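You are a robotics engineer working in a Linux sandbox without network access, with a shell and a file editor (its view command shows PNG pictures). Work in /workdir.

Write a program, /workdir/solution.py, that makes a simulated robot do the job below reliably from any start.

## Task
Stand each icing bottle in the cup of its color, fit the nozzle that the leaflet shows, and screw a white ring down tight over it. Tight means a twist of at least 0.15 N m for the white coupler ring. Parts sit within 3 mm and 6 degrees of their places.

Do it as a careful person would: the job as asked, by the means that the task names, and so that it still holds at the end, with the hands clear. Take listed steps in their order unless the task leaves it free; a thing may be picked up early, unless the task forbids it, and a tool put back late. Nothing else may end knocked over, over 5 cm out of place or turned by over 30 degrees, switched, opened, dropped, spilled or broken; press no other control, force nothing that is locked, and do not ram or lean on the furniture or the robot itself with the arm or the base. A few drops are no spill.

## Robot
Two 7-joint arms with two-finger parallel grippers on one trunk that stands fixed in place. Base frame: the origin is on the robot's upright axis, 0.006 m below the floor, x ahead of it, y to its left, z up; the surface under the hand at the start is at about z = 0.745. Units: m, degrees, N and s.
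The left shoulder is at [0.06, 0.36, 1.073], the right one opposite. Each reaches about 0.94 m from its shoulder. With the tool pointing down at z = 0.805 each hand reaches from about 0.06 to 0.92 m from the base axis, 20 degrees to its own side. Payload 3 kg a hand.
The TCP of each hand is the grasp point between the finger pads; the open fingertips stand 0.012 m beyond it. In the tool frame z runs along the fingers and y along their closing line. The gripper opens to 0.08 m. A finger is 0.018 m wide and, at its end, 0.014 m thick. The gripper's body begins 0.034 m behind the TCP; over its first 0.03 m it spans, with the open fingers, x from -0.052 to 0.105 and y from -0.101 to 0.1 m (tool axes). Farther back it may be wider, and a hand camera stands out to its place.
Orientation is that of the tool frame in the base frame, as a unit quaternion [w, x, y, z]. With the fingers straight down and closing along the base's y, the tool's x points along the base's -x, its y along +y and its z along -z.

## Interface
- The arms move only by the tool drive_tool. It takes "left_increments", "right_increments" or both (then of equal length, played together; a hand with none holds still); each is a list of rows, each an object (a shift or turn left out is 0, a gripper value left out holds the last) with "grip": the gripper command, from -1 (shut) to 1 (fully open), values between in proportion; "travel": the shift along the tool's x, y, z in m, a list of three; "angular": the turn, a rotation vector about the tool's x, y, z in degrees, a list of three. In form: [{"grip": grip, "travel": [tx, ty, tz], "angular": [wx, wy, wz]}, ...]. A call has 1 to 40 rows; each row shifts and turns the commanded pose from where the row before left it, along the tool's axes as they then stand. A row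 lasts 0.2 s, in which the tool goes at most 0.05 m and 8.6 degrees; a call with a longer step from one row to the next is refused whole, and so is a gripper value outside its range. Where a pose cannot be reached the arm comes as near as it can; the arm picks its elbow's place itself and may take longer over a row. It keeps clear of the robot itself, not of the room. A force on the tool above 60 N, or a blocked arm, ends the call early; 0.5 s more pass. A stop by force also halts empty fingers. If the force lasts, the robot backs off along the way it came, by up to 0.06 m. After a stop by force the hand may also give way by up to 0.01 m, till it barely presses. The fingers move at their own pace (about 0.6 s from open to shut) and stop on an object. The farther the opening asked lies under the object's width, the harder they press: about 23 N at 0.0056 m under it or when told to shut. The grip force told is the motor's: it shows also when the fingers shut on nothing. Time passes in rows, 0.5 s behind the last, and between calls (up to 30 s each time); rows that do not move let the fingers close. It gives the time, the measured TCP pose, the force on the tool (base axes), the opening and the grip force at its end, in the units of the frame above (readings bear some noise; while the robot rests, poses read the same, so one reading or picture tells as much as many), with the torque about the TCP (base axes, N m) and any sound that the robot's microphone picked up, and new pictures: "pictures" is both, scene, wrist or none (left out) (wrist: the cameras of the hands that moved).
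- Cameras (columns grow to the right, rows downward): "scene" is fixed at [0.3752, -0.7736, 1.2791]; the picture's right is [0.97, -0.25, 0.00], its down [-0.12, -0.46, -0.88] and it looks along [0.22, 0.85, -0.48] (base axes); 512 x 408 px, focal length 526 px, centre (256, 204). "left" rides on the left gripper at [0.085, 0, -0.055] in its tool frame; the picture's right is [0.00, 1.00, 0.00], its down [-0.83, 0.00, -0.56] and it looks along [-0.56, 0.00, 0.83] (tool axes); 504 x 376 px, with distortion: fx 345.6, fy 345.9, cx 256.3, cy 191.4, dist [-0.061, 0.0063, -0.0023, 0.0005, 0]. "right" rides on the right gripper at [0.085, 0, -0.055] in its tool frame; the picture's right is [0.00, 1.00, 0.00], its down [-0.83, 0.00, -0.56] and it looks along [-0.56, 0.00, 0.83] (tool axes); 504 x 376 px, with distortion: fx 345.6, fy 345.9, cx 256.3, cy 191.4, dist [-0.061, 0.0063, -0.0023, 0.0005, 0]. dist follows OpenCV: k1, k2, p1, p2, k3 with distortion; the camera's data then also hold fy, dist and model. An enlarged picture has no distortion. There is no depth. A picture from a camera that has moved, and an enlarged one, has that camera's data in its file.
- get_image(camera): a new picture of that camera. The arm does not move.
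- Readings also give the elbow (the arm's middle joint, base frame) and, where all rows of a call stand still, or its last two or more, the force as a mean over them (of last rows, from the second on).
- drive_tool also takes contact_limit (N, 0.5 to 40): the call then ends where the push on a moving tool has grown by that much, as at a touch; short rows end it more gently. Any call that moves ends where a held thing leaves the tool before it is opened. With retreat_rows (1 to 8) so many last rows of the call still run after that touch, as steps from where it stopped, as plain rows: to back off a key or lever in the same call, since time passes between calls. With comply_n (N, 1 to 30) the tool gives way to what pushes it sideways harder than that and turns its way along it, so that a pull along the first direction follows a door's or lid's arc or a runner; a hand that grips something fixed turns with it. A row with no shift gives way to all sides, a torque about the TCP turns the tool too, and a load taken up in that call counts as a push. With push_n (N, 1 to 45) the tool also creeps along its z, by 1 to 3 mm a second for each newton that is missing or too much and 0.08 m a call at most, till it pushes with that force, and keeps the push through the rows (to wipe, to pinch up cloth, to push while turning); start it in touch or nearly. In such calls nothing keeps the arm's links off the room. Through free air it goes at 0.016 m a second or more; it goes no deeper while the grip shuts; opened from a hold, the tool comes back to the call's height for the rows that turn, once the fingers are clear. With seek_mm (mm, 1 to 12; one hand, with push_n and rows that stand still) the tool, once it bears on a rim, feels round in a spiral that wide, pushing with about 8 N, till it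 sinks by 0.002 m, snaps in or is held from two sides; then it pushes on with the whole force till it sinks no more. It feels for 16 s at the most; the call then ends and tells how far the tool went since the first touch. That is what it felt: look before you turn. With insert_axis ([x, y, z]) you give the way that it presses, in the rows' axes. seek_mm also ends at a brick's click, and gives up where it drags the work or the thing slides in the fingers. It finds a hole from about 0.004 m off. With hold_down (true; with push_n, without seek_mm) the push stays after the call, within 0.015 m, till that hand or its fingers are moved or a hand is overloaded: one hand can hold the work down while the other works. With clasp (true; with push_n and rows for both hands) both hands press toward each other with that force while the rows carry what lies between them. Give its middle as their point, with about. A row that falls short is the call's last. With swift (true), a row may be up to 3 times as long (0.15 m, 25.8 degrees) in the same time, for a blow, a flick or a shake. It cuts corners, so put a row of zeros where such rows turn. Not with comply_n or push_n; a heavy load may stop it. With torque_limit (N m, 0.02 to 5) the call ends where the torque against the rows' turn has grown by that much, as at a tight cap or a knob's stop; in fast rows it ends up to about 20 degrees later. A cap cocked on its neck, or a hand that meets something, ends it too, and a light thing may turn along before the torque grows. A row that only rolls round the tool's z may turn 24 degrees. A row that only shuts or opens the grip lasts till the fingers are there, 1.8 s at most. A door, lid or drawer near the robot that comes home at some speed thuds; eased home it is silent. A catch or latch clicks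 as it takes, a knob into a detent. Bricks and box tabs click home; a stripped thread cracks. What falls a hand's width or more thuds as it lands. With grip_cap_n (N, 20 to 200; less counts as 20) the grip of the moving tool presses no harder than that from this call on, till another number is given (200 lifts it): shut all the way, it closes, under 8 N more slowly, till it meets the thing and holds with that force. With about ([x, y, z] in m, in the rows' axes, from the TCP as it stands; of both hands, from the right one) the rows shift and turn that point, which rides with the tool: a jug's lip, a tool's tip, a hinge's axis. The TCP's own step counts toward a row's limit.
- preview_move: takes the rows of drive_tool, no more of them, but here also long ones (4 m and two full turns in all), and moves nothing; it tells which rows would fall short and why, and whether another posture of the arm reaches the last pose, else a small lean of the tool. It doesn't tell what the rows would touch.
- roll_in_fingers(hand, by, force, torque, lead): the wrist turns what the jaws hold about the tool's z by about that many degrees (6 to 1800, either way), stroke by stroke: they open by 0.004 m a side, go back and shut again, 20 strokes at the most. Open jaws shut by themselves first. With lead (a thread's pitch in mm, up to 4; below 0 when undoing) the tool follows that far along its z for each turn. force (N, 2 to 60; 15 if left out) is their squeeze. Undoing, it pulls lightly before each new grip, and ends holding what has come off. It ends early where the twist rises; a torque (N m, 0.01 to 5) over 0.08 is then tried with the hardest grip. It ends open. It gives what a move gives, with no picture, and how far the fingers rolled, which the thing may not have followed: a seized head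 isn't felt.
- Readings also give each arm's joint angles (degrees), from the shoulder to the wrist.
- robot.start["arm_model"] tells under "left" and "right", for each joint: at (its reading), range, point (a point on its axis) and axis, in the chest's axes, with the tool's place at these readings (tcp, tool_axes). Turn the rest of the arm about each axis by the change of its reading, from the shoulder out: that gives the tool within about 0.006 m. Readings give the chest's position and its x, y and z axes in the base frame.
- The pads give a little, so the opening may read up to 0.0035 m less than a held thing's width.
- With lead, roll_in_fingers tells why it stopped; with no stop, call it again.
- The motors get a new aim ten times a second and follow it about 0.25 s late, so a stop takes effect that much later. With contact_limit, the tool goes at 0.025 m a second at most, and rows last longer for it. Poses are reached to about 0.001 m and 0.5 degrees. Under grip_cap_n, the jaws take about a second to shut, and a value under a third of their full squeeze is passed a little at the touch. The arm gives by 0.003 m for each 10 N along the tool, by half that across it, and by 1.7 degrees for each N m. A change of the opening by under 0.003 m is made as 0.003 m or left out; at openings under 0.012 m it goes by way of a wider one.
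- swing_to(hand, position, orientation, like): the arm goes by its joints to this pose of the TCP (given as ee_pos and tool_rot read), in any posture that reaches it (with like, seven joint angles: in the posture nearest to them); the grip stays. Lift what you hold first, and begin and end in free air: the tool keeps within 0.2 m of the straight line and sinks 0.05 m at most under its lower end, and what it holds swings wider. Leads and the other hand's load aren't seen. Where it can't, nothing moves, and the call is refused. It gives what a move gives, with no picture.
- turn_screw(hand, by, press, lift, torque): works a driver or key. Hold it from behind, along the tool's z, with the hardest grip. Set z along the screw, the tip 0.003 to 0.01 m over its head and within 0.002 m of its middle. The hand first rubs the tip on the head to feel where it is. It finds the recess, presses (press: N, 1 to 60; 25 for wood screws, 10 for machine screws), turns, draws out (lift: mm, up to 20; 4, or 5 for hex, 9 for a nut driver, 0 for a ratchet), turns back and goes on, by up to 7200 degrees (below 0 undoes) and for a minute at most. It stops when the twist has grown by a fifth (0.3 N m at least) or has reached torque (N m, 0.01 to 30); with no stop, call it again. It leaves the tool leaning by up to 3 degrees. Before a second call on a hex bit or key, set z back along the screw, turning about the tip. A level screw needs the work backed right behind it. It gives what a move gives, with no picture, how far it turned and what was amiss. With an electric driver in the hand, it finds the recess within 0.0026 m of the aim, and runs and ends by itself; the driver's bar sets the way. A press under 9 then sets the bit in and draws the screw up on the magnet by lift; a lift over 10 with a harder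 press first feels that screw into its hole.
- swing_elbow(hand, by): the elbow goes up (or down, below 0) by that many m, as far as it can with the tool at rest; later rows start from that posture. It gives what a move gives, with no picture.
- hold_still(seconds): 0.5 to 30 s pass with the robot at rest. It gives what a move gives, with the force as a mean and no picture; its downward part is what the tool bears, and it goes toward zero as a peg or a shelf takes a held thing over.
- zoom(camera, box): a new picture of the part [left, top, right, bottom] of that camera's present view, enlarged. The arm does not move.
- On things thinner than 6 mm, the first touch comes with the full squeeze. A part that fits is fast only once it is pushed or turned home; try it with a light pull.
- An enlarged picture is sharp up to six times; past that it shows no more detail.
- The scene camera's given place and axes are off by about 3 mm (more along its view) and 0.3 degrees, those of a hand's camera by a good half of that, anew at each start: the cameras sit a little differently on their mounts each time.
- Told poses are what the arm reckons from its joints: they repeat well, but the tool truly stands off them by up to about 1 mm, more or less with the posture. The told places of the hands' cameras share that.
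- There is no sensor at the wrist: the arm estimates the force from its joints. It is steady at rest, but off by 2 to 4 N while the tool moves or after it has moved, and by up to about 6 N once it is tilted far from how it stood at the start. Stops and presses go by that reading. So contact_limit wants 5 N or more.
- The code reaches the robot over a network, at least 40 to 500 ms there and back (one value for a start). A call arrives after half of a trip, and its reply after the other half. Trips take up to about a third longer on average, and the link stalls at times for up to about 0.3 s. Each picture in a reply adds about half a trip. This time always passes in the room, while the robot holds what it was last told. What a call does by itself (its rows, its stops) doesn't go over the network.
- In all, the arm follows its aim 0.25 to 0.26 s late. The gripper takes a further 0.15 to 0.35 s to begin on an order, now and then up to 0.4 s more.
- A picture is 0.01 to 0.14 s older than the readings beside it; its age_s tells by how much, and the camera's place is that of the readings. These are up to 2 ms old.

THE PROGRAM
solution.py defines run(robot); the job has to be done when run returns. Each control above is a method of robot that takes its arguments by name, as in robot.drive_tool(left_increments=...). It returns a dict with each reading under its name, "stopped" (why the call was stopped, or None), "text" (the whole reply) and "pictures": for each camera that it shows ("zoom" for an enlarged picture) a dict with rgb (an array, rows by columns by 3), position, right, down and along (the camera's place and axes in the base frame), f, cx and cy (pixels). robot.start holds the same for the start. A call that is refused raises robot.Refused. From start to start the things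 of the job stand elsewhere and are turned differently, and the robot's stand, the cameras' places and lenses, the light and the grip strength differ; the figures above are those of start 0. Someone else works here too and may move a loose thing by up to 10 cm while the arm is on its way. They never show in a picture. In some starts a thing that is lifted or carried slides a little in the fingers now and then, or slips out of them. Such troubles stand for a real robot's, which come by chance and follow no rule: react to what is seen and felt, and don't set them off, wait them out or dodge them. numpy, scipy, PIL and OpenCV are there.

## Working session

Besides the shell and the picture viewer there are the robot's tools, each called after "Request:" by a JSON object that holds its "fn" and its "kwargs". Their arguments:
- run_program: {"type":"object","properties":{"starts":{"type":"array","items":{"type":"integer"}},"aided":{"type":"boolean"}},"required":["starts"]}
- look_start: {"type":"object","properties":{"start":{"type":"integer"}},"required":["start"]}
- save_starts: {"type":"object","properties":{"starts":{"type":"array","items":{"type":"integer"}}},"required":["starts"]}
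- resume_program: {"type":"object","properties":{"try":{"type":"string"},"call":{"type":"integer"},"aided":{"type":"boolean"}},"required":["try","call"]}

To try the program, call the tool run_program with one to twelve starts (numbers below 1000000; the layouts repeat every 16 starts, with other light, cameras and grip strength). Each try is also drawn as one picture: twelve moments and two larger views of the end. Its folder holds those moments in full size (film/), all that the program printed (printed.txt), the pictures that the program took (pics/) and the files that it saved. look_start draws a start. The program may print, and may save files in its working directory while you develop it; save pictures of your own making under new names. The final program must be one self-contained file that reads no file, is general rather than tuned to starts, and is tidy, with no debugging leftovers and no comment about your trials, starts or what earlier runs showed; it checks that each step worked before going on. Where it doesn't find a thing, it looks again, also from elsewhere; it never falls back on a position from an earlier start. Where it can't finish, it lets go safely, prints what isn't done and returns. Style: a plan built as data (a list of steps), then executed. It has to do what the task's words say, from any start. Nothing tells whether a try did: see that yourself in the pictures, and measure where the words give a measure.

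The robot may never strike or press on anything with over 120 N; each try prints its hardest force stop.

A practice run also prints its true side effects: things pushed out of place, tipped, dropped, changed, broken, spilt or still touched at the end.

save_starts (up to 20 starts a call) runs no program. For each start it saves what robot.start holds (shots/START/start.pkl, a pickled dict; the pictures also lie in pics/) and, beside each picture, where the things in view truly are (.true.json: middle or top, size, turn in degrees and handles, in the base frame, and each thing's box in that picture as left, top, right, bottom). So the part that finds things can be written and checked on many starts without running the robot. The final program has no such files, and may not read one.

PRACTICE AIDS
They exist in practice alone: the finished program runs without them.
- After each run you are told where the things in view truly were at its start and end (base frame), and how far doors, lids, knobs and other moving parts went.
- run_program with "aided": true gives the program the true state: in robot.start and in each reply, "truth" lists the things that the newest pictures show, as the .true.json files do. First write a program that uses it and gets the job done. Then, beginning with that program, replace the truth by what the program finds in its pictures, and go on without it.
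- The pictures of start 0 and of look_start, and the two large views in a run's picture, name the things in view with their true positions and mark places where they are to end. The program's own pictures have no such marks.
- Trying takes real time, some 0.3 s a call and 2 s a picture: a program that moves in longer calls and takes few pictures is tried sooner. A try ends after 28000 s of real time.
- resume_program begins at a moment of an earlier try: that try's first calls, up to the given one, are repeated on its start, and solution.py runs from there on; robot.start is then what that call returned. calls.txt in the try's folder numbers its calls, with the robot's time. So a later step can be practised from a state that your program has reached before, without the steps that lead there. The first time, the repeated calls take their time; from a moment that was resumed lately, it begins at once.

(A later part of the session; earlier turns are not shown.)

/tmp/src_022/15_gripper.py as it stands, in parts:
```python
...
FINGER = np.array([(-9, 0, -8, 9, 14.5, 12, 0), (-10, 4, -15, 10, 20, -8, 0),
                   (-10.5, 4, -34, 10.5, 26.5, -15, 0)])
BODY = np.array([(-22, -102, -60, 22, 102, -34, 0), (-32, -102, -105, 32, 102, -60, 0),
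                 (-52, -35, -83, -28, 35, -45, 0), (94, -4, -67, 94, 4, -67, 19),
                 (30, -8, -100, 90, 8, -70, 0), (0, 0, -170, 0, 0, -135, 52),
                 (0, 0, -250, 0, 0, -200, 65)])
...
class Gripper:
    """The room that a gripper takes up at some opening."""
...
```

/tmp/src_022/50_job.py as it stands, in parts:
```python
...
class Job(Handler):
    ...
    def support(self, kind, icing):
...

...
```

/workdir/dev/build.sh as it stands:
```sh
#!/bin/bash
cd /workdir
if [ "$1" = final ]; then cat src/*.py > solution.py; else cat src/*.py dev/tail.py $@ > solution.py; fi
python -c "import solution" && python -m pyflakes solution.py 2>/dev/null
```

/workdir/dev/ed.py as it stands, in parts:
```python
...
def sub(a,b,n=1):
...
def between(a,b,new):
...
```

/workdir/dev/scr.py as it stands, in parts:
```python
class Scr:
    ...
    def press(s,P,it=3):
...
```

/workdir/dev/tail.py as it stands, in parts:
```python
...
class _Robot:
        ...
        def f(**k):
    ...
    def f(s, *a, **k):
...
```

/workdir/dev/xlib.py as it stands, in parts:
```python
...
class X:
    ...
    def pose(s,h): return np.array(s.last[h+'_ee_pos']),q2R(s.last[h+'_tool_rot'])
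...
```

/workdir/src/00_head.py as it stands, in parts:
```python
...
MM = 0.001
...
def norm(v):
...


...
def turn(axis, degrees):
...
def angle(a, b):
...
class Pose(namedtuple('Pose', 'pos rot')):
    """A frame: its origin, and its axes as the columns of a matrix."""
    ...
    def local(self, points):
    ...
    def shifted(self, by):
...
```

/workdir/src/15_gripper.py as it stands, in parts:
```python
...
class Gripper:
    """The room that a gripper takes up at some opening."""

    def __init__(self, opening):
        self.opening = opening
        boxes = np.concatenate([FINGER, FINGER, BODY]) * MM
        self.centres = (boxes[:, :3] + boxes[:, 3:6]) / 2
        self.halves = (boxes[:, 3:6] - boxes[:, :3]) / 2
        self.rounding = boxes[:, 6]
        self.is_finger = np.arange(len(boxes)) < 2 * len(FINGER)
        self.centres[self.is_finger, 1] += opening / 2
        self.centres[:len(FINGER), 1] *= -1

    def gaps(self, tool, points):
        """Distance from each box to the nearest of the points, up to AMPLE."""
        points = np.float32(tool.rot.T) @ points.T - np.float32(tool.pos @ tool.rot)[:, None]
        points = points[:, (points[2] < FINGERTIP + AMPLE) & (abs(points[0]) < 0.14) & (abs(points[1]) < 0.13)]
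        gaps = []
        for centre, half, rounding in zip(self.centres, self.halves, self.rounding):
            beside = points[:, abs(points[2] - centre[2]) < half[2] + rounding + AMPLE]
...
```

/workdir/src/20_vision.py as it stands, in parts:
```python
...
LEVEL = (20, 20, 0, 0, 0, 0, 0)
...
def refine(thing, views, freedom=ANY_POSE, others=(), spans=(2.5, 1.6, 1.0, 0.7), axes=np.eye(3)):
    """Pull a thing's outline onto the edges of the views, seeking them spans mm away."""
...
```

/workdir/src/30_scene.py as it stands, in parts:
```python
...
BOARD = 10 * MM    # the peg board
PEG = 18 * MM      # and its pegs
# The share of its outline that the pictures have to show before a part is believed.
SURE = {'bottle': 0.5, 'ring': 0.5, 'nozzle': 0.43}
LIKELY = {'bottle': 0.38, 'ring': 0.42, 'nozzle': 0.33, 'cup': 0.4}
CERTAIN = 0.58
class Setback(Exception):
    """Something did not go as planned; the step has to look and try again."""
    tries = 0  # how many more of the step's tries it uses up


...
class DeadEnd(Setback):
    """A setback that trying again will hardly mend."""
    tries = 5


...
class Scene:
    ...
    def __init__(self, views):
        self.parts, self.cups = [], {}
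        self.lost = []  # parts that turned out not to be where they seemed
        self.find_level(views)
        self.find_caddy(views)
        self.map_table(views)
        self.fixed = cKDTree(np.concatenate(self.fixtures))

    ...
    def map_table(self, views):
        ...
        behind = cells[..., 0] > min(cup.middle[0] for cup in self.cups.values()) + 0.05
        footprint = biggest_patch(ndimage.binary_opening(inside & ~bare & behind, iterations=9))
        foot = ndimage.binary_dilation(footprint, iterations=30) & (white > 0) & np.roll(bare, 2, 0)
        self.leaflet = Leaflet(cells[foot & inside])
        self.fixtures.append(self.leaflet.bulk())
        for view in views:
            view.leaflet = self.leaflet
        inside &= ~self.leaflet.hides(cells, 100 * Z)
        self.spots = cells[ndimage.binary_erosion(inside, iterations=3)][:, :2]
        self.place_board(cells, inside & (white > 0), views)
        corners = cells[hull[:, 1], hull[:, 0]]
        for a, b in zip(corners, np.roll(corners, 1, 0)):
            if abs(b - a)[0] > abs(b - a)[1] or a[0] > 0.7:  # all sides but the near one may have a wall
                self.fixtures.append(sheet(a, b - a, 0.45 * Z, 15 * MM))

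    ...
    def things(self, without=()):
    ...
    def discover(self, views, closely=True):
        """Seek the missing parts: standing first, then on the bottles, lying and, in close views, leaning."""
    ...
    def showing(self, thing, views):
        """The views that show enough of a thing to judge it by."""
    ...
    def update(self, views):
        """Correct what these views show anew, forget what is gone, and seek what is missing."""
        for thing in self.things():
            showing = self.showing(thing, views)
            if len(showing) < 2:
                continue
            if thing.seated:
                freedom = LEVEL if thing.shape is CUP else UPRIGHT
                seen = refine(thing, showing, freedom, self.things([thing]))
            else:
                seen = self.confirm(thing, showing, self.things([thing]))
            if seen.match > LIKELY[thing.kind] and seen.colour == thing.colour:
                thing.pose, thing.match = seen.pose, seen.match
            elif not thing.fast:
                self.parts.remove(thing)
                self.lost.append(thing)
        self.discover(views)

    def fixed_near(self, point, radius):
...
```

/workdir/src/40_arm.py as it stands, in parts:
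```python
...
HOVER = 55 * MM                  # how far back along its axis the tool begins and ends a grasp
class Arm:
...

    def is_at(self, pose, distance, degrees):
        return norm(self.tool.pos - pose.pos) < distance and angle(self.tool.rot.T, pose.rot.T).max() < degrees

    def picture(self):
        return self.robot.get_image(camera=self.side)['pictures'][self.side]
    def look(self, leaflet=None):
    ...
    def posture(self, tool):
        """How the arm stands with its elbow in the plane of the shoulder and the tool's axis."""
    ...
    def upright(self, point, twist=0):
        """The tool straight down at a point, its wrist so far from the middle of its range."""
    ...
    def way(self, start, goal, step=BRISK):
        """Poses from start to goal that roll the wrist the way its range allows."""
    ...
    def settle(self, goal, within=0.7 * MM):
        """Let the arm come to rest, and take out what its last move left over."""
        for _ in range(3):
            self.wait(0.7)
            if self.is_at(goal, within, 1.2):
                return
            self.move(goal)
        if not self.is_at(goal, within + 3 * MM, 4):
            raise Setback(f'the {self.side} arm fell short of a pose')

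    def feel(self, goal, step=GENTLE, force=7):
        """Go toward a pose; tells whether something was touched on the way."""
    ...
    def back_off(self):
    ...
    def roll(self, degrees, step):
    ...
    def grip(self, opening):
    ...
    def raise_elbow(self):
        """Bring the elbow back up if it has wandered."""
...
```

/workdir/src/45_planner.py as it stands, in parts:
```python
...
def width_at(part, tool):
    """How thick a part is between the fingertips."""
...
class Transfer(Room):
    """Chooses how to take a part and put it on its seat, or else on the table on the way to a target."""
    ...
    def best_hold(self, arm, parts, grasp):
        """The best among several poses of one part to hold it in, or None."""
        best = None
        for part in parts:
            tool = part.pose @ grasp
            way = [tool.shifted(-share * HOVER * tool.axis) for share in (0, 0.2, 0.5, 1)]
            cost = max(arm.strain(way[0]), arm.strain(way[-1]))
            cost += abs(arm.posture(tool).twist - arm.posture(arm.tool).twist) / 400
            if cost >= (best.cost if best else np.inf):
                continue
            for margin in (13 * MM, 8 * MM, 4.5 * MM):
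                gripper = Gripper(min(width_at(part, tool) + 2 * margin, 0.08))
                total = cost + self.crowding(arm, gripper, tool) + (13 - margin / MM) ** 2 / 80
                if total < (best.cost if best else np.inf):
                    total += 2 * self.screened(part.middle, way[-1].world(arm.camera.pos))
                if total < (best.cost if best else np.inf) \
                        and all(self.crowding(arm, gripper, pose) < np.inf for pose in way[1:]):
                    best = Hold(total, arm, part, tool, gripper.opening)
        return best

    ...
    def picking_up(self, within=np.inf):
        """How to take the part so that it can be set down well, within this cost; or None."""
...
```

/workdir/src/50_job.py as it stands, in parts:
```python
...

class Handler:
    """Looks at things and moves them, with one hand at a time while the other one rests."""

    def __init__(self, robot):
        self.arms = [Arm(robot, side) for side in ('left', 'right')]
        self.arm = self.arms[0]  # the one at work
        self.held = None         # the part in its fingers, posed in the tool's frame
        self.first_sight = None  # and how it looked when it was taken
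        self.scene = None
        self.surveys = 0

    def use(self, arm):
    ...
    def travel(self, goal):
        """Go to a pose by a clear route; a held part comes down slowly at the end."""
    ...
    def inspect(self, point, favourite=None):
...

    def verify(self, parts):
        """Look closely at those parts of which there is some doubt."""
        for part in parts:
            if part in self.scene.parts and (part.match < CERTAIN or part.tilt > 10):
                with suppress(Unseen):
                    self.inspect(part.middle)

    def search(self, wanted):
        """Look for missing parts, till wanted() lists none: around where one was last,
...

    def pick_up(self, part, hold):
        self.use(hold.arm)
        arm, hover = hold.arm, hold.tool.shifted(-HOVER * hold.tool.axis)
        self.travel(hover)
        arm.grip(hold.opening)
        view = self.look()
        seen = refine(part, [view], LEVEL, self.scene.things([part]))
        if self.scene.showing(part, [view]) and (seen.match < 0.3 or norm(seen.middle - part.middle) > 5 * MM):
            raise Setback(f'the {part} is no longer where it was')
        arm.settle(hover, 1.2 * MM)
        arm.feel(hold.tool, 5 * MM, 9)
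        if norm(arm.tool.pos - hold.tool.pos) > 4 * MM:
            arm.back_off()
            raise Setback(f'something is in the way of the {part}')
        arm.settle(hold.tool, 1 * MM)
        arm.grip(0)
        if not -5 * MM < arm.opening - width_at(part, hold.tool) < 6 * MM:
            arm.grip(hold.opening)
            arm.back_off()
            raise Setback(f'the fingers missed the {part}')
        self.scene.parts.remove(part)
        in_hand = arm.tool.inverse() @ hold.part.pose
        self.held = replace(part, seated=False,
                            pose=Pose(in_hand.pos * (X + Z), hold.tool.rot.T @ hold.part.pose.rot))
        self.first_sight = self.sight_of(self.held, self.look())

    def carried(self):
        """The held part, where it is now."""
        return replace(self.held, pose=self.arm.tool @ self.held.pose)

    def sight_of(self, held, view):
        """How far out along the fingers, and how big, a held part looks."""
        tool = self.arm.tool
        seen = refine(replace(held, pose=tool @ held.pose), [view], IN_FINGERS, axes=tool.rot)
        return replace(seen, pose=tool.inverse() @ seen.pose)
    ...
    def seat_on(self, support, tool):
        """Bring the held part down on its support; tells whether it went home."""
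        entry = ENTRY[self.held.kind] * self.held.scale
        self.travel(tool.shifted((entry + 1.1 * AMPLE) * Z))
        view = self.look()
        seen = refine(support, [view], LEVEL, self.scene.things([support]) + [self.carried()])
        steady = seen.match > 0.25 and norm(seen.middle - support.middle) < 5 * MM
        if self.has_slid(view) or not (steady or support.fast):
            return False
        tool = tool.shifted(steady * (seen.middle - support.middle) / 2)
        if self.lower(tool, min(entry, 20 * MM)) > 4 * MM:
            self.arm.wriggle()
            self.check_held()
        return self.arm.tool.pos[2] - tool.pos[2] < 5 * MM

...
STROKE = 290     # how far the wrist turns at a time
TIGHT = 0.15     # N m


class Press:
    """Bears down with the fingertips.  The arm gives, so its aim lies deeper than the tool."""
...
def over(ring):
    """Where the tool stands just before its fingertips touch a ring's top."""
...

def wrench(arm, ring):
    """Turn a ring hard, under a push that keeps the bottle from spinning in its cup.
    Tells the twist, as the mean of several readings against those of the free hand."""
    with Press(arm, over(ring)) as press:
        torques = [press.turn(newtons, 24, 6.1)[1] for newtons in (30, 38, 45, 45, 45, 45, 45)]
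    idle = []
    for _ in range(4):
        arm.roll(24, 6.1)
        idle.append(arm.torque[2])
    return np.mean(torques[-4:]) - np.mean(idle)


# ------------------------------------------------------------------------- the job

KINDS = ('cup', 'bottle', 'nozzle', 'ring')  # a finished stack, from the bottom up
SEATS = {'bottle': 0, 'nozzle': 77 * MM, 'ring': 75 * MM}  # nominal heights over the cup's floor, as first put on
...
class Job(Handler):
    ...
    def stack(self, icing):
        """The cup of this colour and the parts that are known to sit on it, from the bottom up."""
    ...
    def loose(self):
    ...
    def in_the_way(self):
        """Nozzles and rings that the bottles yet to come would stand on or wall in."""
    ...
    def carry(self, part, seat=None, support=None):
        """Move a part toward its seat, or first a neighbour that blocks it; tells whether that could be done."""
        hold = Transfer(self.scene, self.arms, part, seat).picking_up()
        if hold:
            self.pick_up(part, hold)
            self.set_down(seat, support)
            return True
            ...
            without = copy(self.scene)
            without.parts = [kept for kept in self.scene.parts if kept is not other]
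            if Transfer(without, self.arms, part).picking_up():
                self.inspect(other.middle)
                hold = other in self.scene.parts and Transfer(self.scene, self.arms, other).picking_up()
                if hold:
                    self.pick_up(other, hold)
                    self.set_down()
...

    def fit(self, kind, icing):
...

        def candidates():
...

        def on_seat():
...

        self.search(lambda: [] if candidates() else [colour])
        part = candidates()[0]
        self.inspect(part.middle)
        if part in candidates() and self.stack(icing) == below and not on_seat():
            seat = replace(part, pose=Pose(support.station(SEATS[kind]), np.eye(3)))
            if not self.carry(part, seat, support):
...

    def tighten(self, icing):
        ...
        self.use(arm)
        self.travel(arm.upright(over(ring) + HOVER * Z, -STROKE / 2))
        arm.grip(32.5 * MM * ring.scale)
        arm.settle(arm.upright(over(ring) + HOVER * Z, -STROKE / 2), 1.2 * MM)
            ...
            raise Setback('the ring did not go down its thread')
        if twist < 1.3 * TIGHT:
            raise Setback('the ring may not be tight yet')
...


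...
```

View /workdir/dev/v.png

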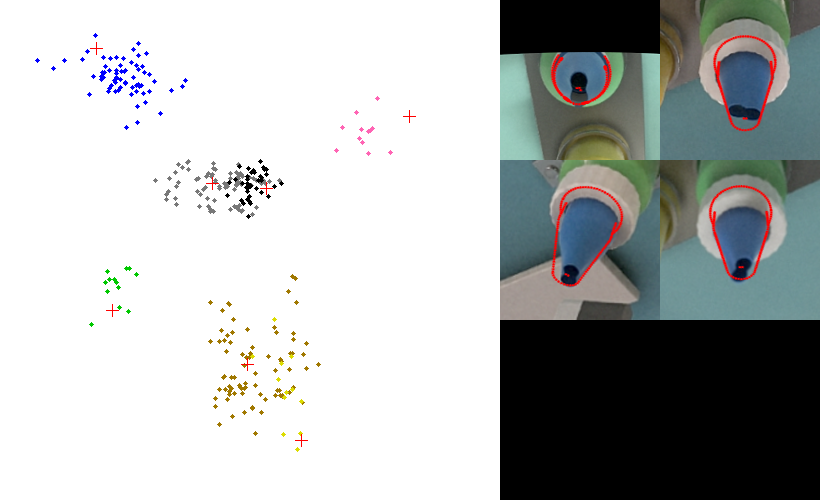

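```bash
cd /workdir; cat > dev/pic.py <<'E'
import cv2,numpy as np,glob,sys
run=sys.argv[1]; F=sorted([f for f in glob.glob(f'/workdir/runs/{run}/pics/*.png') if not f.split('/')[-1].startswith('000')],key=lambda f:int(f.split('/')[-1].split('_')[0]))
ims=[cv2.imread(F[int(n)-1]) for n in sys.argv[2:]]
while len(ims)%2 and len(ims)>1: ims.append(ims[0]*0)
cv2.imwrite('/workdir/dev/v.png',np.vstack([np.hstack(ims[i:i+2]) for i in range(0,len(ims),2)]))
E
python dev/pic.py 026_start102 73 79
```

```text
(no output)
```

View /workdir/dev/v.png

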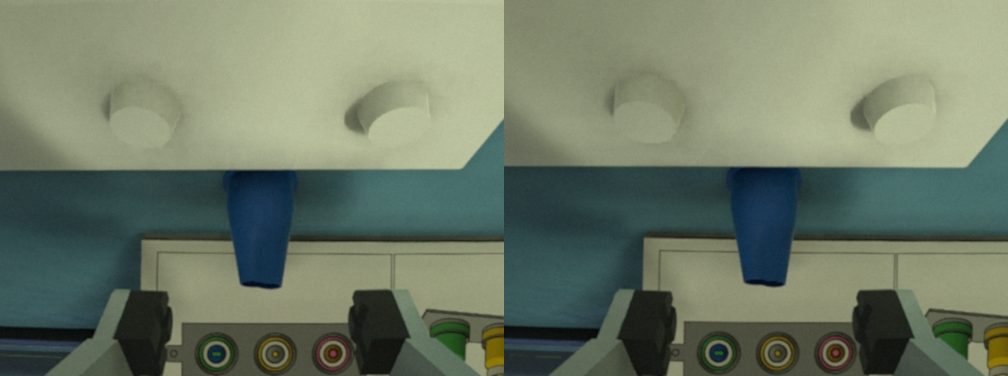

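```bash
cd /workdir/dev; python - <<'E'
from ed import *
# unused attributes
sub('''    """Something did not go as planned; the step has to look and try again."""
    tries = 0  # how many more of the step's tries it uses up
''','''    """Something did not go as planned; the step has to look and try again."""
''')
sub('''    """A setback that trying again will hardly mend."""
    tries = 5
''','''    """A setback that trying again will hardly mend."""
''')
# forget / examine
sub('''        self.lost = []  # parts that turned out not to be where they seemed
''','''        self.lost = []     # parts that turned out not to be where they seemed
        self.botched = []  # tool poses at which a grasp failed
''')
sub('''                self.parts.remove(thing)
                self.lost.append(thing)
        self.discover(views)
''','''                self.forget(thing)
        self.discover(views)

    def forget(self, part):
        self.parts.remove(part)
        self.lost.append(part)
''')
sub('''        self.spots = cells[ndimage.binary_erosion(inside, iterations=3)][:, :2]
''','''        self.spots = cells[ndimage.binary_erosion(inside, iterations=3) & (cells[..., 0] < REACH)][:, :2]
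''')
sub('''PEG = 18 * MM      # and its pegs
''','''PEG = 18 * MM      # and its pegs
REACH = 0.94       # parts are not sought farther ahead than the arms get
''')
sub('''    def verify(self, parts):
        """Look closely at those parts of which there is some doubt."""
        for part in parts:
            if part in self.scene.parts and (part.match < CERTAIN or part.tilt > 10):
                with suppress(Unseen):
                    self.inspect(part.middle)
''','''    def examine(self, part):
        """Look closely at a part; tells whether it is there."""
        try:
            self.inspect(part.middle)
        except Unseen:
            self.scene.forget(part)
        return part in self.scene.parts

    def verify(self, parts):
        """Examine those parts of which there is some doubt."""
        for part in parts:
            if part in self.scene.parts and (part.match < CERTAIN or part.tilt > 10):
                self.examine(part)
''')
sub('''            self.inspect(part.middle)
            if part not in self.in_the_way() or self.carry(part):
''','''            if not self.examine(part) or self.carry(part):
''')
sub('''            if Transfer(without, self.arms, part).picking_up():
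                self.inspect(other.middle)
                hold = other in self.scene.parts and Transfer(self.scene, self.arms, other).picking_up()
''','''            if other in self.scene.parts and Transfer(without, self.arms, part).picking_up():
                hold = self.examine(other) and Transfer(self.scene, self.arms, other).picking_up()
''')
# botched grasps
between('''    def pick_up(self, part, hold):''','''    def carried(self):''','''    def pick_up(self, part, hold):
        self.use(hold.arm)
        try:
            self.close_on(part, hold)
        except Setback:
            self.scene.botched.append(hold.tool)
            raise
        self.scene.parts.remove(part)
        in_hand = Pose(self.arm.tool.local(hold.part.pose.pos) * (X + Z), hold.tool.rot.T @ hold.part.pose.rot)
        self.held = replace(part, seated=False, pose=in_hand)
        self.first_sight = self.sight_of(self.held, self.look())

    def close_on(self, part, hold):
        """Take a last look from just over the part, go down to it and shut the fingers."""
        arm, hover = hold.arm, hold.tool.shifted(-HOVER * hold.tool.axis)
        self.travel(hover)
        arm.grip(hold.opening)
        arm.settle(hover, 1.2 * MM)
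        view = self.look()
        seen = refine(part, [view], LEVEL, self.scene.things([part]))
        if self.scene.showing(part, [view]) and not has_stayed(part, seen):
            raise Setback(f'the {part} is no longer where it was')
        arm.feel(hold.tool, 5 * MM, 9)
        if norm(arm.tool.pos - hold.tool.pos) > 4 * MM:
            arm.back_off()
            raise Setback(f'something is in the way of the {part}')
        arm.settle(hold.tool, 1 * MM)
        arm.grip(0)
        if not -5 * MM < arm.opening - width_at(part, hold.tool) < 6 * MM:
            arm.grip(hold.opening)
            arm.back_off()
            raise Setback(f'the fingers missed the {part}')

''')
sub('''        steady = seen.match > 0.25 and norm(seen.middle - support.middle) < 5 * MM
''','''        steady = has_stayed(support, seen)
''')
sub('''

class Handler:''','''

def has_stayed(thing, seen):
    return seen.match > 0.25 and norm(seen.middle - thing.middle) < 5 * MM


class Handler:''')
sub('''            cost += abs(arm.posture(tool).twist - arm.posture(arm.tool).twist) / 400
            if cost >=''','''            cost += abs(arm.posture(tool).twist - arm.posture(arm.tool).twist) / 400
            cost += sum(tool.is_near(failed, 8 * MM, 25) for failed in self.scene.botched)
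            if cost >=''')
sub('''    def is_at(self, pose, distance, degrees):
        return norm(self.tool.pos - pose.pos) < distance and angle(self.tool.rot.T, pose.rot.T).max() < degrees

''','')
sub('self.is_at(goal','self.tool.is_near(goal',2)
# swept fingers
sub('''    """The room that a gripper takes up at some opening."""

    def __init__(self, opening):
        self.opening = opening
        boxes = np.concatenate([FINGER, FINGER, BODY]) * MM
        self.centres = (boxes[:, :3] + boxes[:, 3:6]) / 2
        self.halves = (boxes[:, 3:6] - boxes[:, :3]) / 2
        self.rounding = boxes[:, 6]
        self.is_finger = np.arange(len(boxes)) < 2 * len(FINGER)
        self.centres[self.is_finger, 1] += opening / 2
''','''    """The room that a gripper takes up at some opening, or as each finger closes from there by some way."""

    def __init__(self, opening, closing=0):
        self.opening = opening
        boxes = np.concatenate([FINGER, FINGER, BODY]) * MM
        self.is_finger = np.arange(len(boxes)) < 2 * len(FINGER)
        boxes[self.is_finger, 1] -= closing
        self.centres = (boxes[:, :3] + boxes[:, 3:6]) / 2
        self.halves = (boxes[:, 3:6] - boxes[:, :3]) / 2
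        self.rounding = boxes[:, 6]
        self.centres[self.is_finger, 1] += opening / 2
''')
sub('''gripper = Gripper(min(width_at(part, tool) + 2 * margin, 0.08))''','''gripper = Gripper(min(width_at(part, tool) + 2 * margin, 0.08), closing=margin)''')
# seat occupied
sub('''        self.search(lambda: [] if candidates() else [colour])
        part = candidates()[0]
        self.inspect(part.middle)
        if part in candidates() and self.stack(icing) == below and not on_seat():
''','''        for other in self.loose():
            if other.colour != colour and norm((other.middle - support.middle)[:2]) < 0.035:
                if self.examine(other) and not self.carry(other):
                    raise DeadEnd(f'the {other} is in the way')
                return
        self.search(lambda: [] if candidates() else [colour])
        part = candidates()[0]
        if self.examine(part) and self.stack(icing) == below and not on_seat():
''')
# twist
between('''def wrench(arm, ring):''','''# ------------------------------------------------------------------------- the job''','''def wrench(arm, ring):
    """Turn a ring under a hard push, which keeps the bottle from spinning in its cup till the ring is tight.
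    Tells the twist, as the mean of several readings against those of the free hand."""
    with Press(arm, over(ring)) as press:
        press.turn(38, 24, 6.1)
        torques = [press.turn(HARDEST - press.idle[2], 10, 5.1)[1] for _ in range(14)]
    arm.roll(-120, 24)
    idle = []
    for _ in range(12):
        arm.roll(10, 5.1)
        idle.append(arm.torque[2])
    return np.mean(torques[-12:]) - np.mean(idle)


''')
sub('''TIGHT = 0.15     # N m
''','''TIGHT = 0.15     # N m
HARDEST = 51     # N; the push stays under the force at which the robot stops
''')
sub('''if twist < 1.3 * TIGHT:''','''if twist < 1.2 * TIGHT:''')
sub('''        self.travel(arm.upright(over(ring) + HOVER * Z, -STROKE / 2))
''','''        self.travel(arm.upright(over(ring) + HOVER * Z, arm.sign * STROKE / 4))
        arm.raise_elbow()  # at this twist, so that the strokes swing it inward rather than outward
        self.travel(arm.upright(over(ring) + HOVER * Z, -STROKE / 2))
''')
E
grep -n "class Pose" -A34 ../src/00_head.py; cat ed.py
```

```text
68:class Pose(namedtuple('Pose', 'pos rot')):
69-    """A frame: its origin, and its axes as the columns of a matrix."""
70-
71-    @property
72-    def axis(self):
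73-        return self.rot[:, 2]
74-
75-    def world(self, points):
76-        return points @ self.rot.T + self.pos
77-
78-    def local(self, points):
79-        return (points - self.pos) @ self.rot
80-
81-    def inverse(self):
82-        return Pose(-self.pos @ self.rot, self.rot.T)
83-
84-    def shifted(self, by):
85-        return Pose(self.pos + by, self.rot)
86-
87-    def __matmul__(self, other):
88-        return Pose(self.world(other.pos), self.rot @ other.rot)
89-
90-
import glob
def sub(a,b,n=1):
    fs=[f for f in sorted(glob.glob('/workdir/src/*.py')) if a in open(f).read()]
    c=sum(open(f).read().count(a) for f in fs); assert c==n,(c,a)
    for f in fs:
        s=open(f).read(); open(f,'w').write(s.replace(a,b))
def between(a,b,new):
    fs=[f for f in sorted(glob.glob('/workdir/src/*.py')) if a in open(f).read()]; assert len(fs)==1,(fs,a)
    s=open(fs[0]).read(); assert s.count(a)==1,a; i=s.index(a); j=s.index(b,i+1) if b else len(s)
    open(fs[0],'w').write(s[:i]+new+s[j:])
```

```bash
cd /workdir/dev; python - <<'E'
from ed import *
sub('''    def __matmul__(self, other):''','''    def is_near(self, other, distance, degrees):
        return norm(self.pos - other.pos) < distance and angle(self.rot.T, other.rot.T).max() < degrees

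    def __matmul__(self, other):''')
sub('''        self.travel(arm.upright(over(ring) + HOVER * Z, arm.sign * STROKE / 4))
        arm.raise_elbow()  # at this twist, so that the strokes swing it inward rather than outward
        self.travel(arm.upright(over(ring) + HOVER * Z, -STROKE / 2))
''','''        # With the elbow raised at the first twist, the strokes swing it inward rather than outward.
        for twist in (arm.sign * STROKE / 4, -STROKE / 2):
            self.travel(arm.upright(over(ring) + HOVER * Z, twist))
''')
E
cd ..; dev/build.sh; time python dev/p2.py 104 106 101 107 2>&1 | cut -c1-420
```

```text
104 [] walled ['blue nozzle'] 9s | bn r c5.5 p0 l0 o41>[ 0.46 -0.12] t0 4s | gn r c4.4 p24 l24 o51>[ 0.44 -0.04] t0 1s | sn r c1.8 p0 l0 o51>seat t0 0s
106 [] walled ['gold nozzle', 'silver nozzle'] 8s | gn r c8.0 p70 l27 o52>[ 0.54 -0.11] t27 2s | sn NONE | sn NONE | wr r c4.3 p12 l12 o68>[ 0.54 -0.02] t0 1s
101 [] walled [] 4s | gn l c1.9 p0 l0 o52>seat t0 1s | bn l c2.2 p0 l0 o52>seat t0 1s
107 [] walled ['blue nozzle'] 2s | bn r c5.8 p24 l24 o52>[ 0.61 -0.19] t0 1s
real	1m40.172s
user	1m42.185s
sys	0m0.550s
```

Request:
{"fn": "run_program", "kwargs": {"starts": [106,104,128,130,131,132,133,135,137,139,141,142], "aided": true}}

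```text
start 106: the program ran to its end; ended at 1244 s after 757 calls; force stops 0; side effects: none; picture: runs/031_start106/film.png
truly, at the start (base frame, m): pink icing bottle middle [0.715, 0.115, 0.782], turned -22.0 degrees; gold star nozzle middle [0.698, -0.205, 0.75], turned 42.0 degrees; yellow icing bottle middle [0.527, 0.336, 0.782], turned -174.0 degrees; silver round nozzle middle [0.655, -0.107, 0.764], turned -115.0 degrees; green icing bottle middle [0.779, -0.078, 0.782], turned 86.0 degrees; blue ribbon nozzle middle [0.746, -0.449, 0.76], turned 109.0 degrees; white coupler ring middle [0.78, 0.002, 0.747], turned -1.0 degrees; white coupler ring middle [0.554, -0.177, 0.747], turned -114.0 degrees; white coupler ring middle [0.551, -0.311, 0.747], turned -53.0 degrees; nozzle peg board middle [0.779, -0.26, 0.748], turned -81.0 degrees
truly, at the end (base frame, m): pink icing bottle middle [0.637, 0.056, 0.786], turned 13.0 degrees; gold star nozzle middle [0.637, 0.056, 0.842], turned -136.0 degrees; yellow icing bottle middle [0.65, -0.029, 0.786], turned 153.0 degrees; silver round nozzle middle [0.65, -0.028, 0.842], turned -49.0 degrees; green icing bottle middle [0.664, -0.113, 0.786], turned 169.0 degrees; blue ribbon nozzle middle [0.664, -0.112, 0.842], turned -153.0 degrees; white coupler ring middle [0.65, -0.029, 0.818], turned 112.0 degrees; white coupler ring middle [0.637, 0.056, 0.818], turned 56.0 degrees; white coupler ring middle [0.664, -0.113, 0.818], turned 107.0 degrees
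All done.

start 104: the program ran to its end; ended at 1334 s after 792 calls; force stops 0; side effects: none; picture: runs/031_start104/film.png
truly, at the start (base frame, m): pink icing bottle middle [0.563, 0.409, 0.788], turned 150.0 degrees; gold star nozzle middle [0.811, -0.106, 0.767], turned -170.0 degrees; yellow icing bottle middle [0.425, 0.002, 0.788], turned -105.0 degrees; silver round nozzle middle [0.496, -0.174, 0.767], turned -119.0 degrees; green icing bottle middle [0.642, 0.192, 0.788], turned -5.0 degrees; blue ribbon nozzle middle [0.586, -0.015, 0.771], turned -79.0 degrees; white coupler ring middle [0.525, -0.251, 0.754], turned 11.0 degrees; white coupler ring middle [0.56, -0.152, 0.754], turned -86.0 degrees; white coupler ring middle [0.556, -0.366, 0.754], turned 108.0 degrees; nozzle peg board middle [0.649, -0.211, 0.755], turned -88.0 degrees; leaflet middle [0.865, 0.148, 0.87], turned -104.0 degrees
truly, at the end (base frame, m): pink icing bottle middle [0.546, 0.116, 0.792], turned 178.0 degrees; gold star nozzle middle [0.546, 0.116, 0.845], turned -155.0 degrees; yellow icing bottle middle [0.549, 0.035, 0.792], turned -111.0 degrees; silver round nozzle middle [0.548, 0.035, 0.845], turned -111.0 degrees; green icing bottle middle [0.553, -0.046, 0.792], turned 60.0 degrees; blue ribbon nozzle middle [0.553, -0.047, 0.845], turned -26.0 degrees; white coupler ring middle [0.549, 0.035, 0.822], turned -21.0 degrees; white coupler ring middle [0.546, 0.116, 0.822], turned -72.0 degrees; white coupler ring middle [0.553, -0.046, 0.822], turned 130.0 degrees
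All done.

start 128: the program ran to its end; ended at 1045 s after 719 calls; force stops 0; side effects: none; picture: runs/031_start128/film.png
truly, at the start (base frame, m): pink icing bottle middle [0.73, 0.175, 0.786], turned -68.0 degrees; gold star nozzle middle [0.519, -0.066, 0.765], turned 117.0 degrees; yellow icing bottle middle [0.641, 0.297, 0.786], turned -24.0 degrees; silver round nozzle middle [0.619, -0.281, 0.765], turned -99.0 degrees; green icing bottle middle [0.538, 0.212, 0.786], turned -22.0 degrees; blue ribbon nozzle middle [0.562, 0.07, 0.765], turned 121.0 degrees; white coupler ring middle [0.749, 0.105, 0.753], turned 13.0 degrees; white coupler ring middle [0.66, -0.172, 0.753], turned -121.0 degrees; white coupler ring middle [0.705, -0.313, 0.753], turned -53.0 degrees; nozzle peg board middle [0.772, -0.211, 0.754], turned -84.0 degrees; leaflet middle [0.906, 0.178, 0.88], turned -79.0 degrees
truly, at the end (base frame, m): pink icing bottle middle [0.647, 0.108, 0.79], turned -93.0 degrees; gold star nozzle middle [0.647, 0.107, 0.843], turned 118.0 degrees; yellow icing bottle middle [0.657, 0.027, 0.79], turned 73.0 degrees; silver round nozzle middle [0.657, 0.028, 0.843], turned -80.0 degrees; green icing bottle middle [0.665, -0.053, 0.79], turned -20.0 degrees; blue ribbon nozzle middle [0.665, -0.053, 0.843], turned 165.0 degrees; white coupler ring middle [0.647, 0.108, 0.82], turned 148.0 degrees; white coupler ring middle [0.657, 0.027, 0.82], turned 150.0 degrees; white coupler ring middle [0.665, -0.053, 0.82], turned 143.0 degrees
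All done.

start 130: the program ran to its end; ended at 1342 s after 911 calls; force stops 0; side effects: none; picture: runs/031_start130/film.png
truly, at the start (base frame, m): pink icing bottle middle [0.555, 0.224, 0.781], turned -40.0 degrees; gold star nozzle middle [0.474, -0.485, 0.76], turned -142.0 degrees; yellow icing bottle middle [0.678, 0.143, 0.781], turned -5.0 degrees; silver round nozzle middle [0.739, -0.339, 0.76], turned 132.0 degrees; green icing bottle middle [0.689, 0.349, 0.781], turned -2.0 degrees; blue ribbon nozzle middle [0.671, -0.115, 0.76], turned -45.0 degrees; white coupler ring middle [0.339, -0.313, 0.747], turned 93.0 degrees; white coupler ring middle [0.451, -0.244, 0.747], turned 78.0 degrees; white coupler ring middle [0.487, -0.421, 0.747], turned -22.0 degrees; nozzle peg board middle [0.642, -0.326, 0.748], turned -92.0 degrees
truly, at the end (base frame, m): pink icing bottle middle [0.562, 0.009, 0.785], turned 34.0 degrees; gold star nozzle middle [0.562, 0.009, 0.838], turned -109.0 degrees; yellow icing bottle middle [0.56, -0.074, 0.785], turned 43.0 degrees; silver round nozzle middle [0.56, -0.074, 0.838], turned -135.0 degrees; green icing bottle middle [0.557, -0.157, 0.785], turned 47.0 degrees; blue ribbon nozzle middle [0.557, -0.157, 0.838], turned 41.0 degrees; white coupler ring middle [0.557, -0.157, 0.816], turned -56.0 degrees; white coupler ring middle [0.56, -0.074, 0.816], turned -105.0 degrees; white coupler ring middle [0.562, 0.009, 0.816], turned -162.0 degrees
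All done.

start 131: the program ran to its end; ended at 1034 s after 710 calls; force stops 0; side effects: none; picture: runs/031_start131/film.png
truly, at the start (base frame, m): pink icing bottle middle [0.752, 0.024, 0.787], turned -171.0 degrees; gold star nozzle middle [0.521, -0.213, 0.765], turned 137.0 degrees; yellow icing bottle middle [0.501, 0.167, 0.787], turned -115.0 degrees; silver round nozzle middle [0.572, -0.443, 0.765], turned 49.0 degrees; green icing bottle middle [0.743, -0.06, 0.787], turned -56.0 degrees; blue ribbon nozzle middle [0.825, -0.473, 0.765], turned 96.0 degrees; white coupler ring middle [0.752, -0.192, 0.752], turned 143.0 degrees; white coupler ring middle [0.571, -0.544, 0.752], turned -158.0 degrees; white coupler ring middle [0.613, -0.364, 0.752], turned 70.0 degrees; nozzle peg board middle [0.697, -0.387, 0.753], turned -92.0 degrees
truly, at the end (base frame, m): pink icing bottle middle [0.621, -0.049, 0.791], turned -119.0 degrees; gold star nozzle middle [0.622, -0.049, 0.846], turned -149.0 degrees; yellow icing bottle middle [0.617, -0.133, 0.791], turned 4.0 degrees; silver round nozzle middle [0.618, -0.134, 0.846], turned -147.0 degrees; green icing bottle middle [0.614, -0.219, 0.791], turned 43.0 degrees; blue ribbon nozzle middle [0.614, -0.219, 0.846], turned -150.0 degrees; white coupler ring middle [0.621, -0.049, 0.823], turned 26.0 degrees; white coupler ring middle [0.614, -0.219, 0.823], turned 117.0 degrees; white coupler ring middle [0.617, -0.133, 0.823], turned 41.0 degrees
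All done.

start 132: the program ran to its end; ended at 1246 s after 697 calls; force stops 0; side effects: none; picture: runs/031_start132/film.png
truly, at the start (base frame, m): pink icing bottle middle [0.656, 0.157, 0.789], turned -40.0 degrees; gold star nozzle middle [0.729, -0.074, 0.768], turned 118.0 degrees; yellow icing bottle middle [0.714, -0.189, 0.789], turned -37.0 degrees; silver round nozzle middle [0.548, -0.401, 0.768], turned -179.0 degrees; green icing bottle middle [0.553, 0.052, 0.789], turned 53.0 degrees; blue ribbon nozzle middle [0.407, -0.183, 0.768], turned -155.0 degrees; white coupler ring middle [0.823, -0.406, 0.755], turned -27.0 degrees; white coupler ring middle [0.463, -0.488, 0.755], turned 91.0 degrees; white coupler ring middle [0.487, -0.385, 0.755], turned -145.0 degrees; nozzle peg board middle [0.69, -0.351, 0.756], turned -93.0 degrees
truly, at the end (base frame, m): pink icing bottle middle [0.615, -0.014, 0.793], turned 85.0 degrees; gold star nozzle middle [0.616, -0.014, 0.847], turned -85.0 degrees; yellow icing bottle middle [0.611, -0.097, 0.793], turned -113.0 degrees; silver round nozzle middle [0.612, -0.097, 0.847], turned 163.0 degrees; green icing bottle middle [0.608, -0.181, 0.793], turned -179.0 degrees; blue ribbon nozzle middle [0.608, -0.181, 0.847], turned -38.0 degrees; white coupler ring middle [0.611, -0.097, 0.824], turned -1.0 degrees; white coupler ring middle [0.608, -0.181, 0.824], turned -38.0 degrees; white coupler ring middle [0.615, -0.014, 0.824], turned 83.0 degrees
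All done.

start 133: the program ran to its end; ended at 972 s after 672 calls; force stops 0; side effects: none; picture: runs/031_start133/film.png
truly, at the start (base frame, m): pink icing bottle middle [0.413, 0.174, 0.78], turned -124.0 degrees; gold star nozzle middle [0.653, 0.061, 0.758], turned 85.0 degrees; yellow icing bottle middle [0.468, 0.429, 0.78], turned 96.0 degrees; silver round nozzle middle [0.407, -0.014, 0.758], turned -60.0 degrees; green icing bottle middle [0.565, 0.399, 0.78], turned -142.0 degrees; blue ribbon nozzle middle [0.662, -0.082, 0.768], turned 52.0 degrees; white coupler ring middle [0.51, -0.221, 0.745], turned 23.0 degrees; white coupler ring middle [0.512, -0.311, 0.745], turned 157.0 degrees; white coupler ring middle [0.616, -0.378, 0.745], turned 12.0 degrees; nozzle peg board middle [0.684, -0.109, 0.746], turned -85.0 degrees
truly, at the end (base frame, m): pink icing bottle middle [0.567, 0.151, 0.784], turned 133.0 degrees; gold star nozzle middle [0.567, 0.151, 0.84], turned -27.0 degrees; yellow icing bottle middle [0.571, 0.065, 0.784], turned -93.0 degrees; silver round nozzle middle [0.571, 0.066, 0.84], turned -173.0 degrees; green icing bottle middle [0.575, -0.02, 0.784], turned 65.0 degrees; blue ribbon nozzle middle [0.575, -0.019, 0.84], turned -51.0 degrees; white coupler ring middle [0.567, 0.151, 0.816], turned -24.0 degrees; white coupler ring middle [0.571, 0.065, 0.816], turned 69.0 degrees; white coupler ring middle [0.575, -0.02, 0.816], turned -38.0 degrees
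All done.

start 135: the program ran to its end; ended at 1061 s after 653 calls; force stops 0; side effects: none; picture: runs/031_start135/film.png
truly, at the start (base frame, m): pink icing bottle middle [0.448, 0.348, 0.781], turned -123.0 degrees; gold star nozzle middle [0.805, 0.194, 0.757], turned -135.0 degrees; yellow icing bottle middle [0.725, 0.298, 0.781], turned -6.0 degrees; silver round nozzle middle [0.77, -0.158, 0.757], turned 149.0 degrees; green icing bottle middle [0.695, 0.376, 0.781], turned -172.0 degrees; blue ribbon nozzle middle [0.707, -0.165, 0.757], turned -41.0 degrees; white coupler ring middle [0.798, 0.041, 0.743], turned -32.0 degrees; white coupler ring middle [0.586, 0.019, 0.743], turned 102.0 degrees; white coupler ring middle [0.675, -0.319, 0.743], turned -148.0 degrees; nozzle peg board middle [0.829, -0.114, 0.744], turned -75.0 degrees
truly, at the end (base frame, m): pink icing bottle middle [0.657, 0.194, 0.785], turned -169.0 degrees; gold star nozzle middle [0.658, 0.193, 0.844], turned 178.0 degrees; yellow icing bottle middle [0.68, 0.105, 0.785], turned -55.0 degrees; silver round nozzle middle [0.68, 0.106, 0.844], turned 115.0 degrees; green icing bottle middle [0.703, 0.018, 0.785], turned 155.0 degrees; blue ribbon nozzle middle [0.704, 0.017, 0.844], turned -30.0 degrees; white coupler ring middle [0.68, 0.105, 0.819], turned 145.0 degrees; white coupler ring middle [0.657, 0.194, 0.819], turned -105.0 degrees; white coupler ring middle [0.703, 0.018, 0.819], turned 47.0 degrees
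All done.

start 137: the program ran to its end; ended at 1228 s after 810 calls; force stops 0; side effects: none; picture: runs/031_start137/film.png
truly, at the start (base frame, m): pink icing bottle middle [0.622, 0.295, 0.779], turned -134.0 degrees; gold star nozzle middle [0.412, -0.178, 0.757], turned 34.0 degrees; yellow icing bottle middle [0.754, -0.03, 0.779], turned -18.0 degrees; silver round nozzle middle [0.716, -0.379, 0.757], turned -111.0 degrees; green icing bottle middle [0.745, 0.241, 0.779], turned 107.0 degrees; blue ribbon nozzle middle [0.821, -0.269, 0.757], turned 2.0 degrees; white coupler ring middle [0.756, 0.052, 0.743], turned 150.0 degrees; white coupler ring middle [0.637, -0.162, 0.743], turned 22.0 degrees; white coupler ring middle [0.539, -0.189, 0.743], turned -87.0 degrees; nozzle peg board middle [0.722, -0.181, 0.744], turned -89.0 degrees
truly, at the end (base frame, m): pink icing bottle middle [0.624, 0.154, 0.783], turned -125.0 degrees; gold star nozzle middle [0.624, 0.154, 0.84], turned 86.0 degrees; yellow icing bottle middle [0.627, 0.067, 0.783], turned 123.0 degrees; silver round nozzle middle [0.627, 0.067, 0.84], turned 14.0 degrees; green icing bottle middle [0.629, -0.02, 0.783], turned -146.0 degrees; blue ribbon nozzle middle [0.629, -0.02, 0.84], turned 120.0 degrees; white coupler ring middle [0.624, 0.154, 0.816], turned 53.0 degrees; white coupler ring middle [0.627, 0.067, 0.816], turned -1.0 degrees; white coupler ring middle [0.629, -0.02, 0.816], turned -101.0 degrees
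All done.

start 139: the program ran to its end; ended at 952 s after 697 calls; force stops 0; side effects: none; picture: runs/031_start139/film.png
truly, at the start (base frame, m): pink icing bottle middle [0.519, 0.208, 0.786], turned 108.0 degrees; gold star nozzle middle [0.56, -0.085, 0.764], turned -17.0 degrees; yellow icing bottle middle [0.609, 0.195, 0.786], turned 128.0 degrees; silver round nozzle middle [0.47, -0.221, 0.764], turned 79.0 degrees; green icing bottle middle [0.747, 0.038, 0.786], turned 125.0 degrees; blue ribbon nozzle middle [0.861, -0.197, 0.774], turned -37.0 degrees; white coupler ring middle [0.553, -0.265, 0.751], turned -94.0 degrees; white coupler ring middle [0.685, -0.214, 0.751], turned -134.0 degrees; white coupler ring middle [0.604, -0.425, 0.751], turned -120.0 degrees; nozzle peg board middle [0.84, -0.257, 0.752], turned -84.0 degrees; leaflet middle [0.925, 0.092, 0.876], turned -85.0 degrees
truly, at the end (base frame, m): pink icing bottle middle [0.657, 0.088, 0.79], turned 77.0 degrees; gold star nozzle middle [0.657, 0.088, 0.845], turned 2.0 degrees; yellow icing bottle middle [0.669, 0.005, 0.79], turned -167.0 degrees; silver round nozzle middle [0.668, 0.005, 0.845], turned 66.0 degrees; green icing bottle middle [0.681, -0.08, 0.79], turned 138.0 degrees; blue ribbon nozzle middle [0.68, -0.08, 0.845], turned -95.0 degrees; white coupler ring middle [0.669, 0.005, 0.821], turned 78.0 degrees; white coupler ring middle [0.657, 0.088, 0.821], turned 16.0 degrees; white coupler ring middle [0.681, -0.08, 0.821], turned 28.0 degrees
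All done.

start 141: the program ran to its end; ended at 1090 s after 673 calls; force stops 0; side effects: none; picture: runs/031_start141/film.png
truly, at the start (base frame, m): pink icing bottle middle [0.758, 0.171, 0.783], turned -14.0 degrees; gold star nozzle middle [0.42, -0.051, 0.761], turned -139.0 degrees; yellow icing bottle middle [0.767, 0.263, 0.783], turned 10.0 degrees; silver round nozzle middle [0.804, -0.26, 0.761], turned 26.0 degrees; green icing bottle middle [0.452, 0.237, 0.783], turned 96.0 degrees; blue ribbon nozzle middle [0.526, -0.371, 0.761], turned -165.0 degrees; white coupler ring middle [0.565, -0.269, 0.749], turned -124.0 degrees; white coupler ring middle [0.531, -0.195, 0.749], turned -83.0 degrees; white coupler ring middle [0.516, 0.015, 0.749], turned 2.0 degrees; nozzle peg board middle [0.72, -0.211, 0.75], turned -93.0 degrees
truly, at the end (base frame, m): pink icing bottle middle [0.648, 0.126, 0.787], turned 47.0 degrees; gold star nozzle middle [0.648, 0.126, 0.841], turned -60.0 degrees; yellow icing bottle middle [0.644, 0.043, 0.787], turned 85.0 degrees; silver round nozzle middle [0.644, 0.043, 0.841], turned 99.0 degrees; green icing bottle middle [0.64, -0.039, 0.787], turned 170.0 degrees; blue ribbon nozzle middle [0.639, -0.039, 0.841], turned -67.0 degrees; white coupler ring middle [0.64, -0.039, 0.818], turned 118.0 degrees; white coupler ring middle [0.644, 0.043, 0.818], turned 157.0 degrees; white coupler ring middle [0.648, 0.126, 0.818], turned -130.0 degrees
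All done.

start 142: the program ran to its end; ended at 956 s after 623 calls; force stops 0; side effects: none; picture: runs/031_start142/film.png
truly, at the start (base frame, m): pink icing bottle middle [0.718, -0.018, 0.776], turned -67.0 degrees; gold star nozzle middle [0.714, -0.232, 0.754], turned 137.0 degrees; yellow icing bottle middle [0.498, 0.121, 0.776], turned -7.0 degrees; silver round nozzle middle [0.389, -0.323, 0.754], turned 21.0 degrees; green icing bottle middle [0.704, -0.159, 0.776], turned 68.0 degrees; blue ribbon nozzle middle [0.709, -0.298, 0.754], turned -177.0 degrees; white coupler ring middle [0.454, -0.148, 0.741], turned 71.0 degrees; white coupler ring middle [0.476, -0.397, 0.741], turned 46.0 degrees; white coupler ring middle [0.582, -0.607, 0.741], turned -69.0 degrees; nozzle peg board middle [0.63, -0.392, 0.742], turned -97.0 degrees
truly, at the end (base frame, m): pink icing bottle middle [0.585, -0.046, 0.781], turned -64.0 degrees; gold star nozzle middle [0.585, -0.045, 0.837], turned 154.0 degrees; yellow icing bottle middle [0.574, -0.133, 0.781], turned 18.0 degrees; silver round nozzle middle [0.574, -0.133, 0.837], turned 29.0 degrees; green icing bottle middle [0.562, -0.219, 0.781], turned 40.0 degrees; blue ribbon nozzle middle [0.562, -0.22, 0.837], turned -176.0 degrees; white coupler ring middle [0.585, -0.046, 0.813], turned -74.0 degrees; white coupler ring middle [0.574, -0.133, 0.813], turned -81.0 degrees; white coupler ring middle [0.562, -0.219, 0.813], turned 171.0 degrees
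All done.
```

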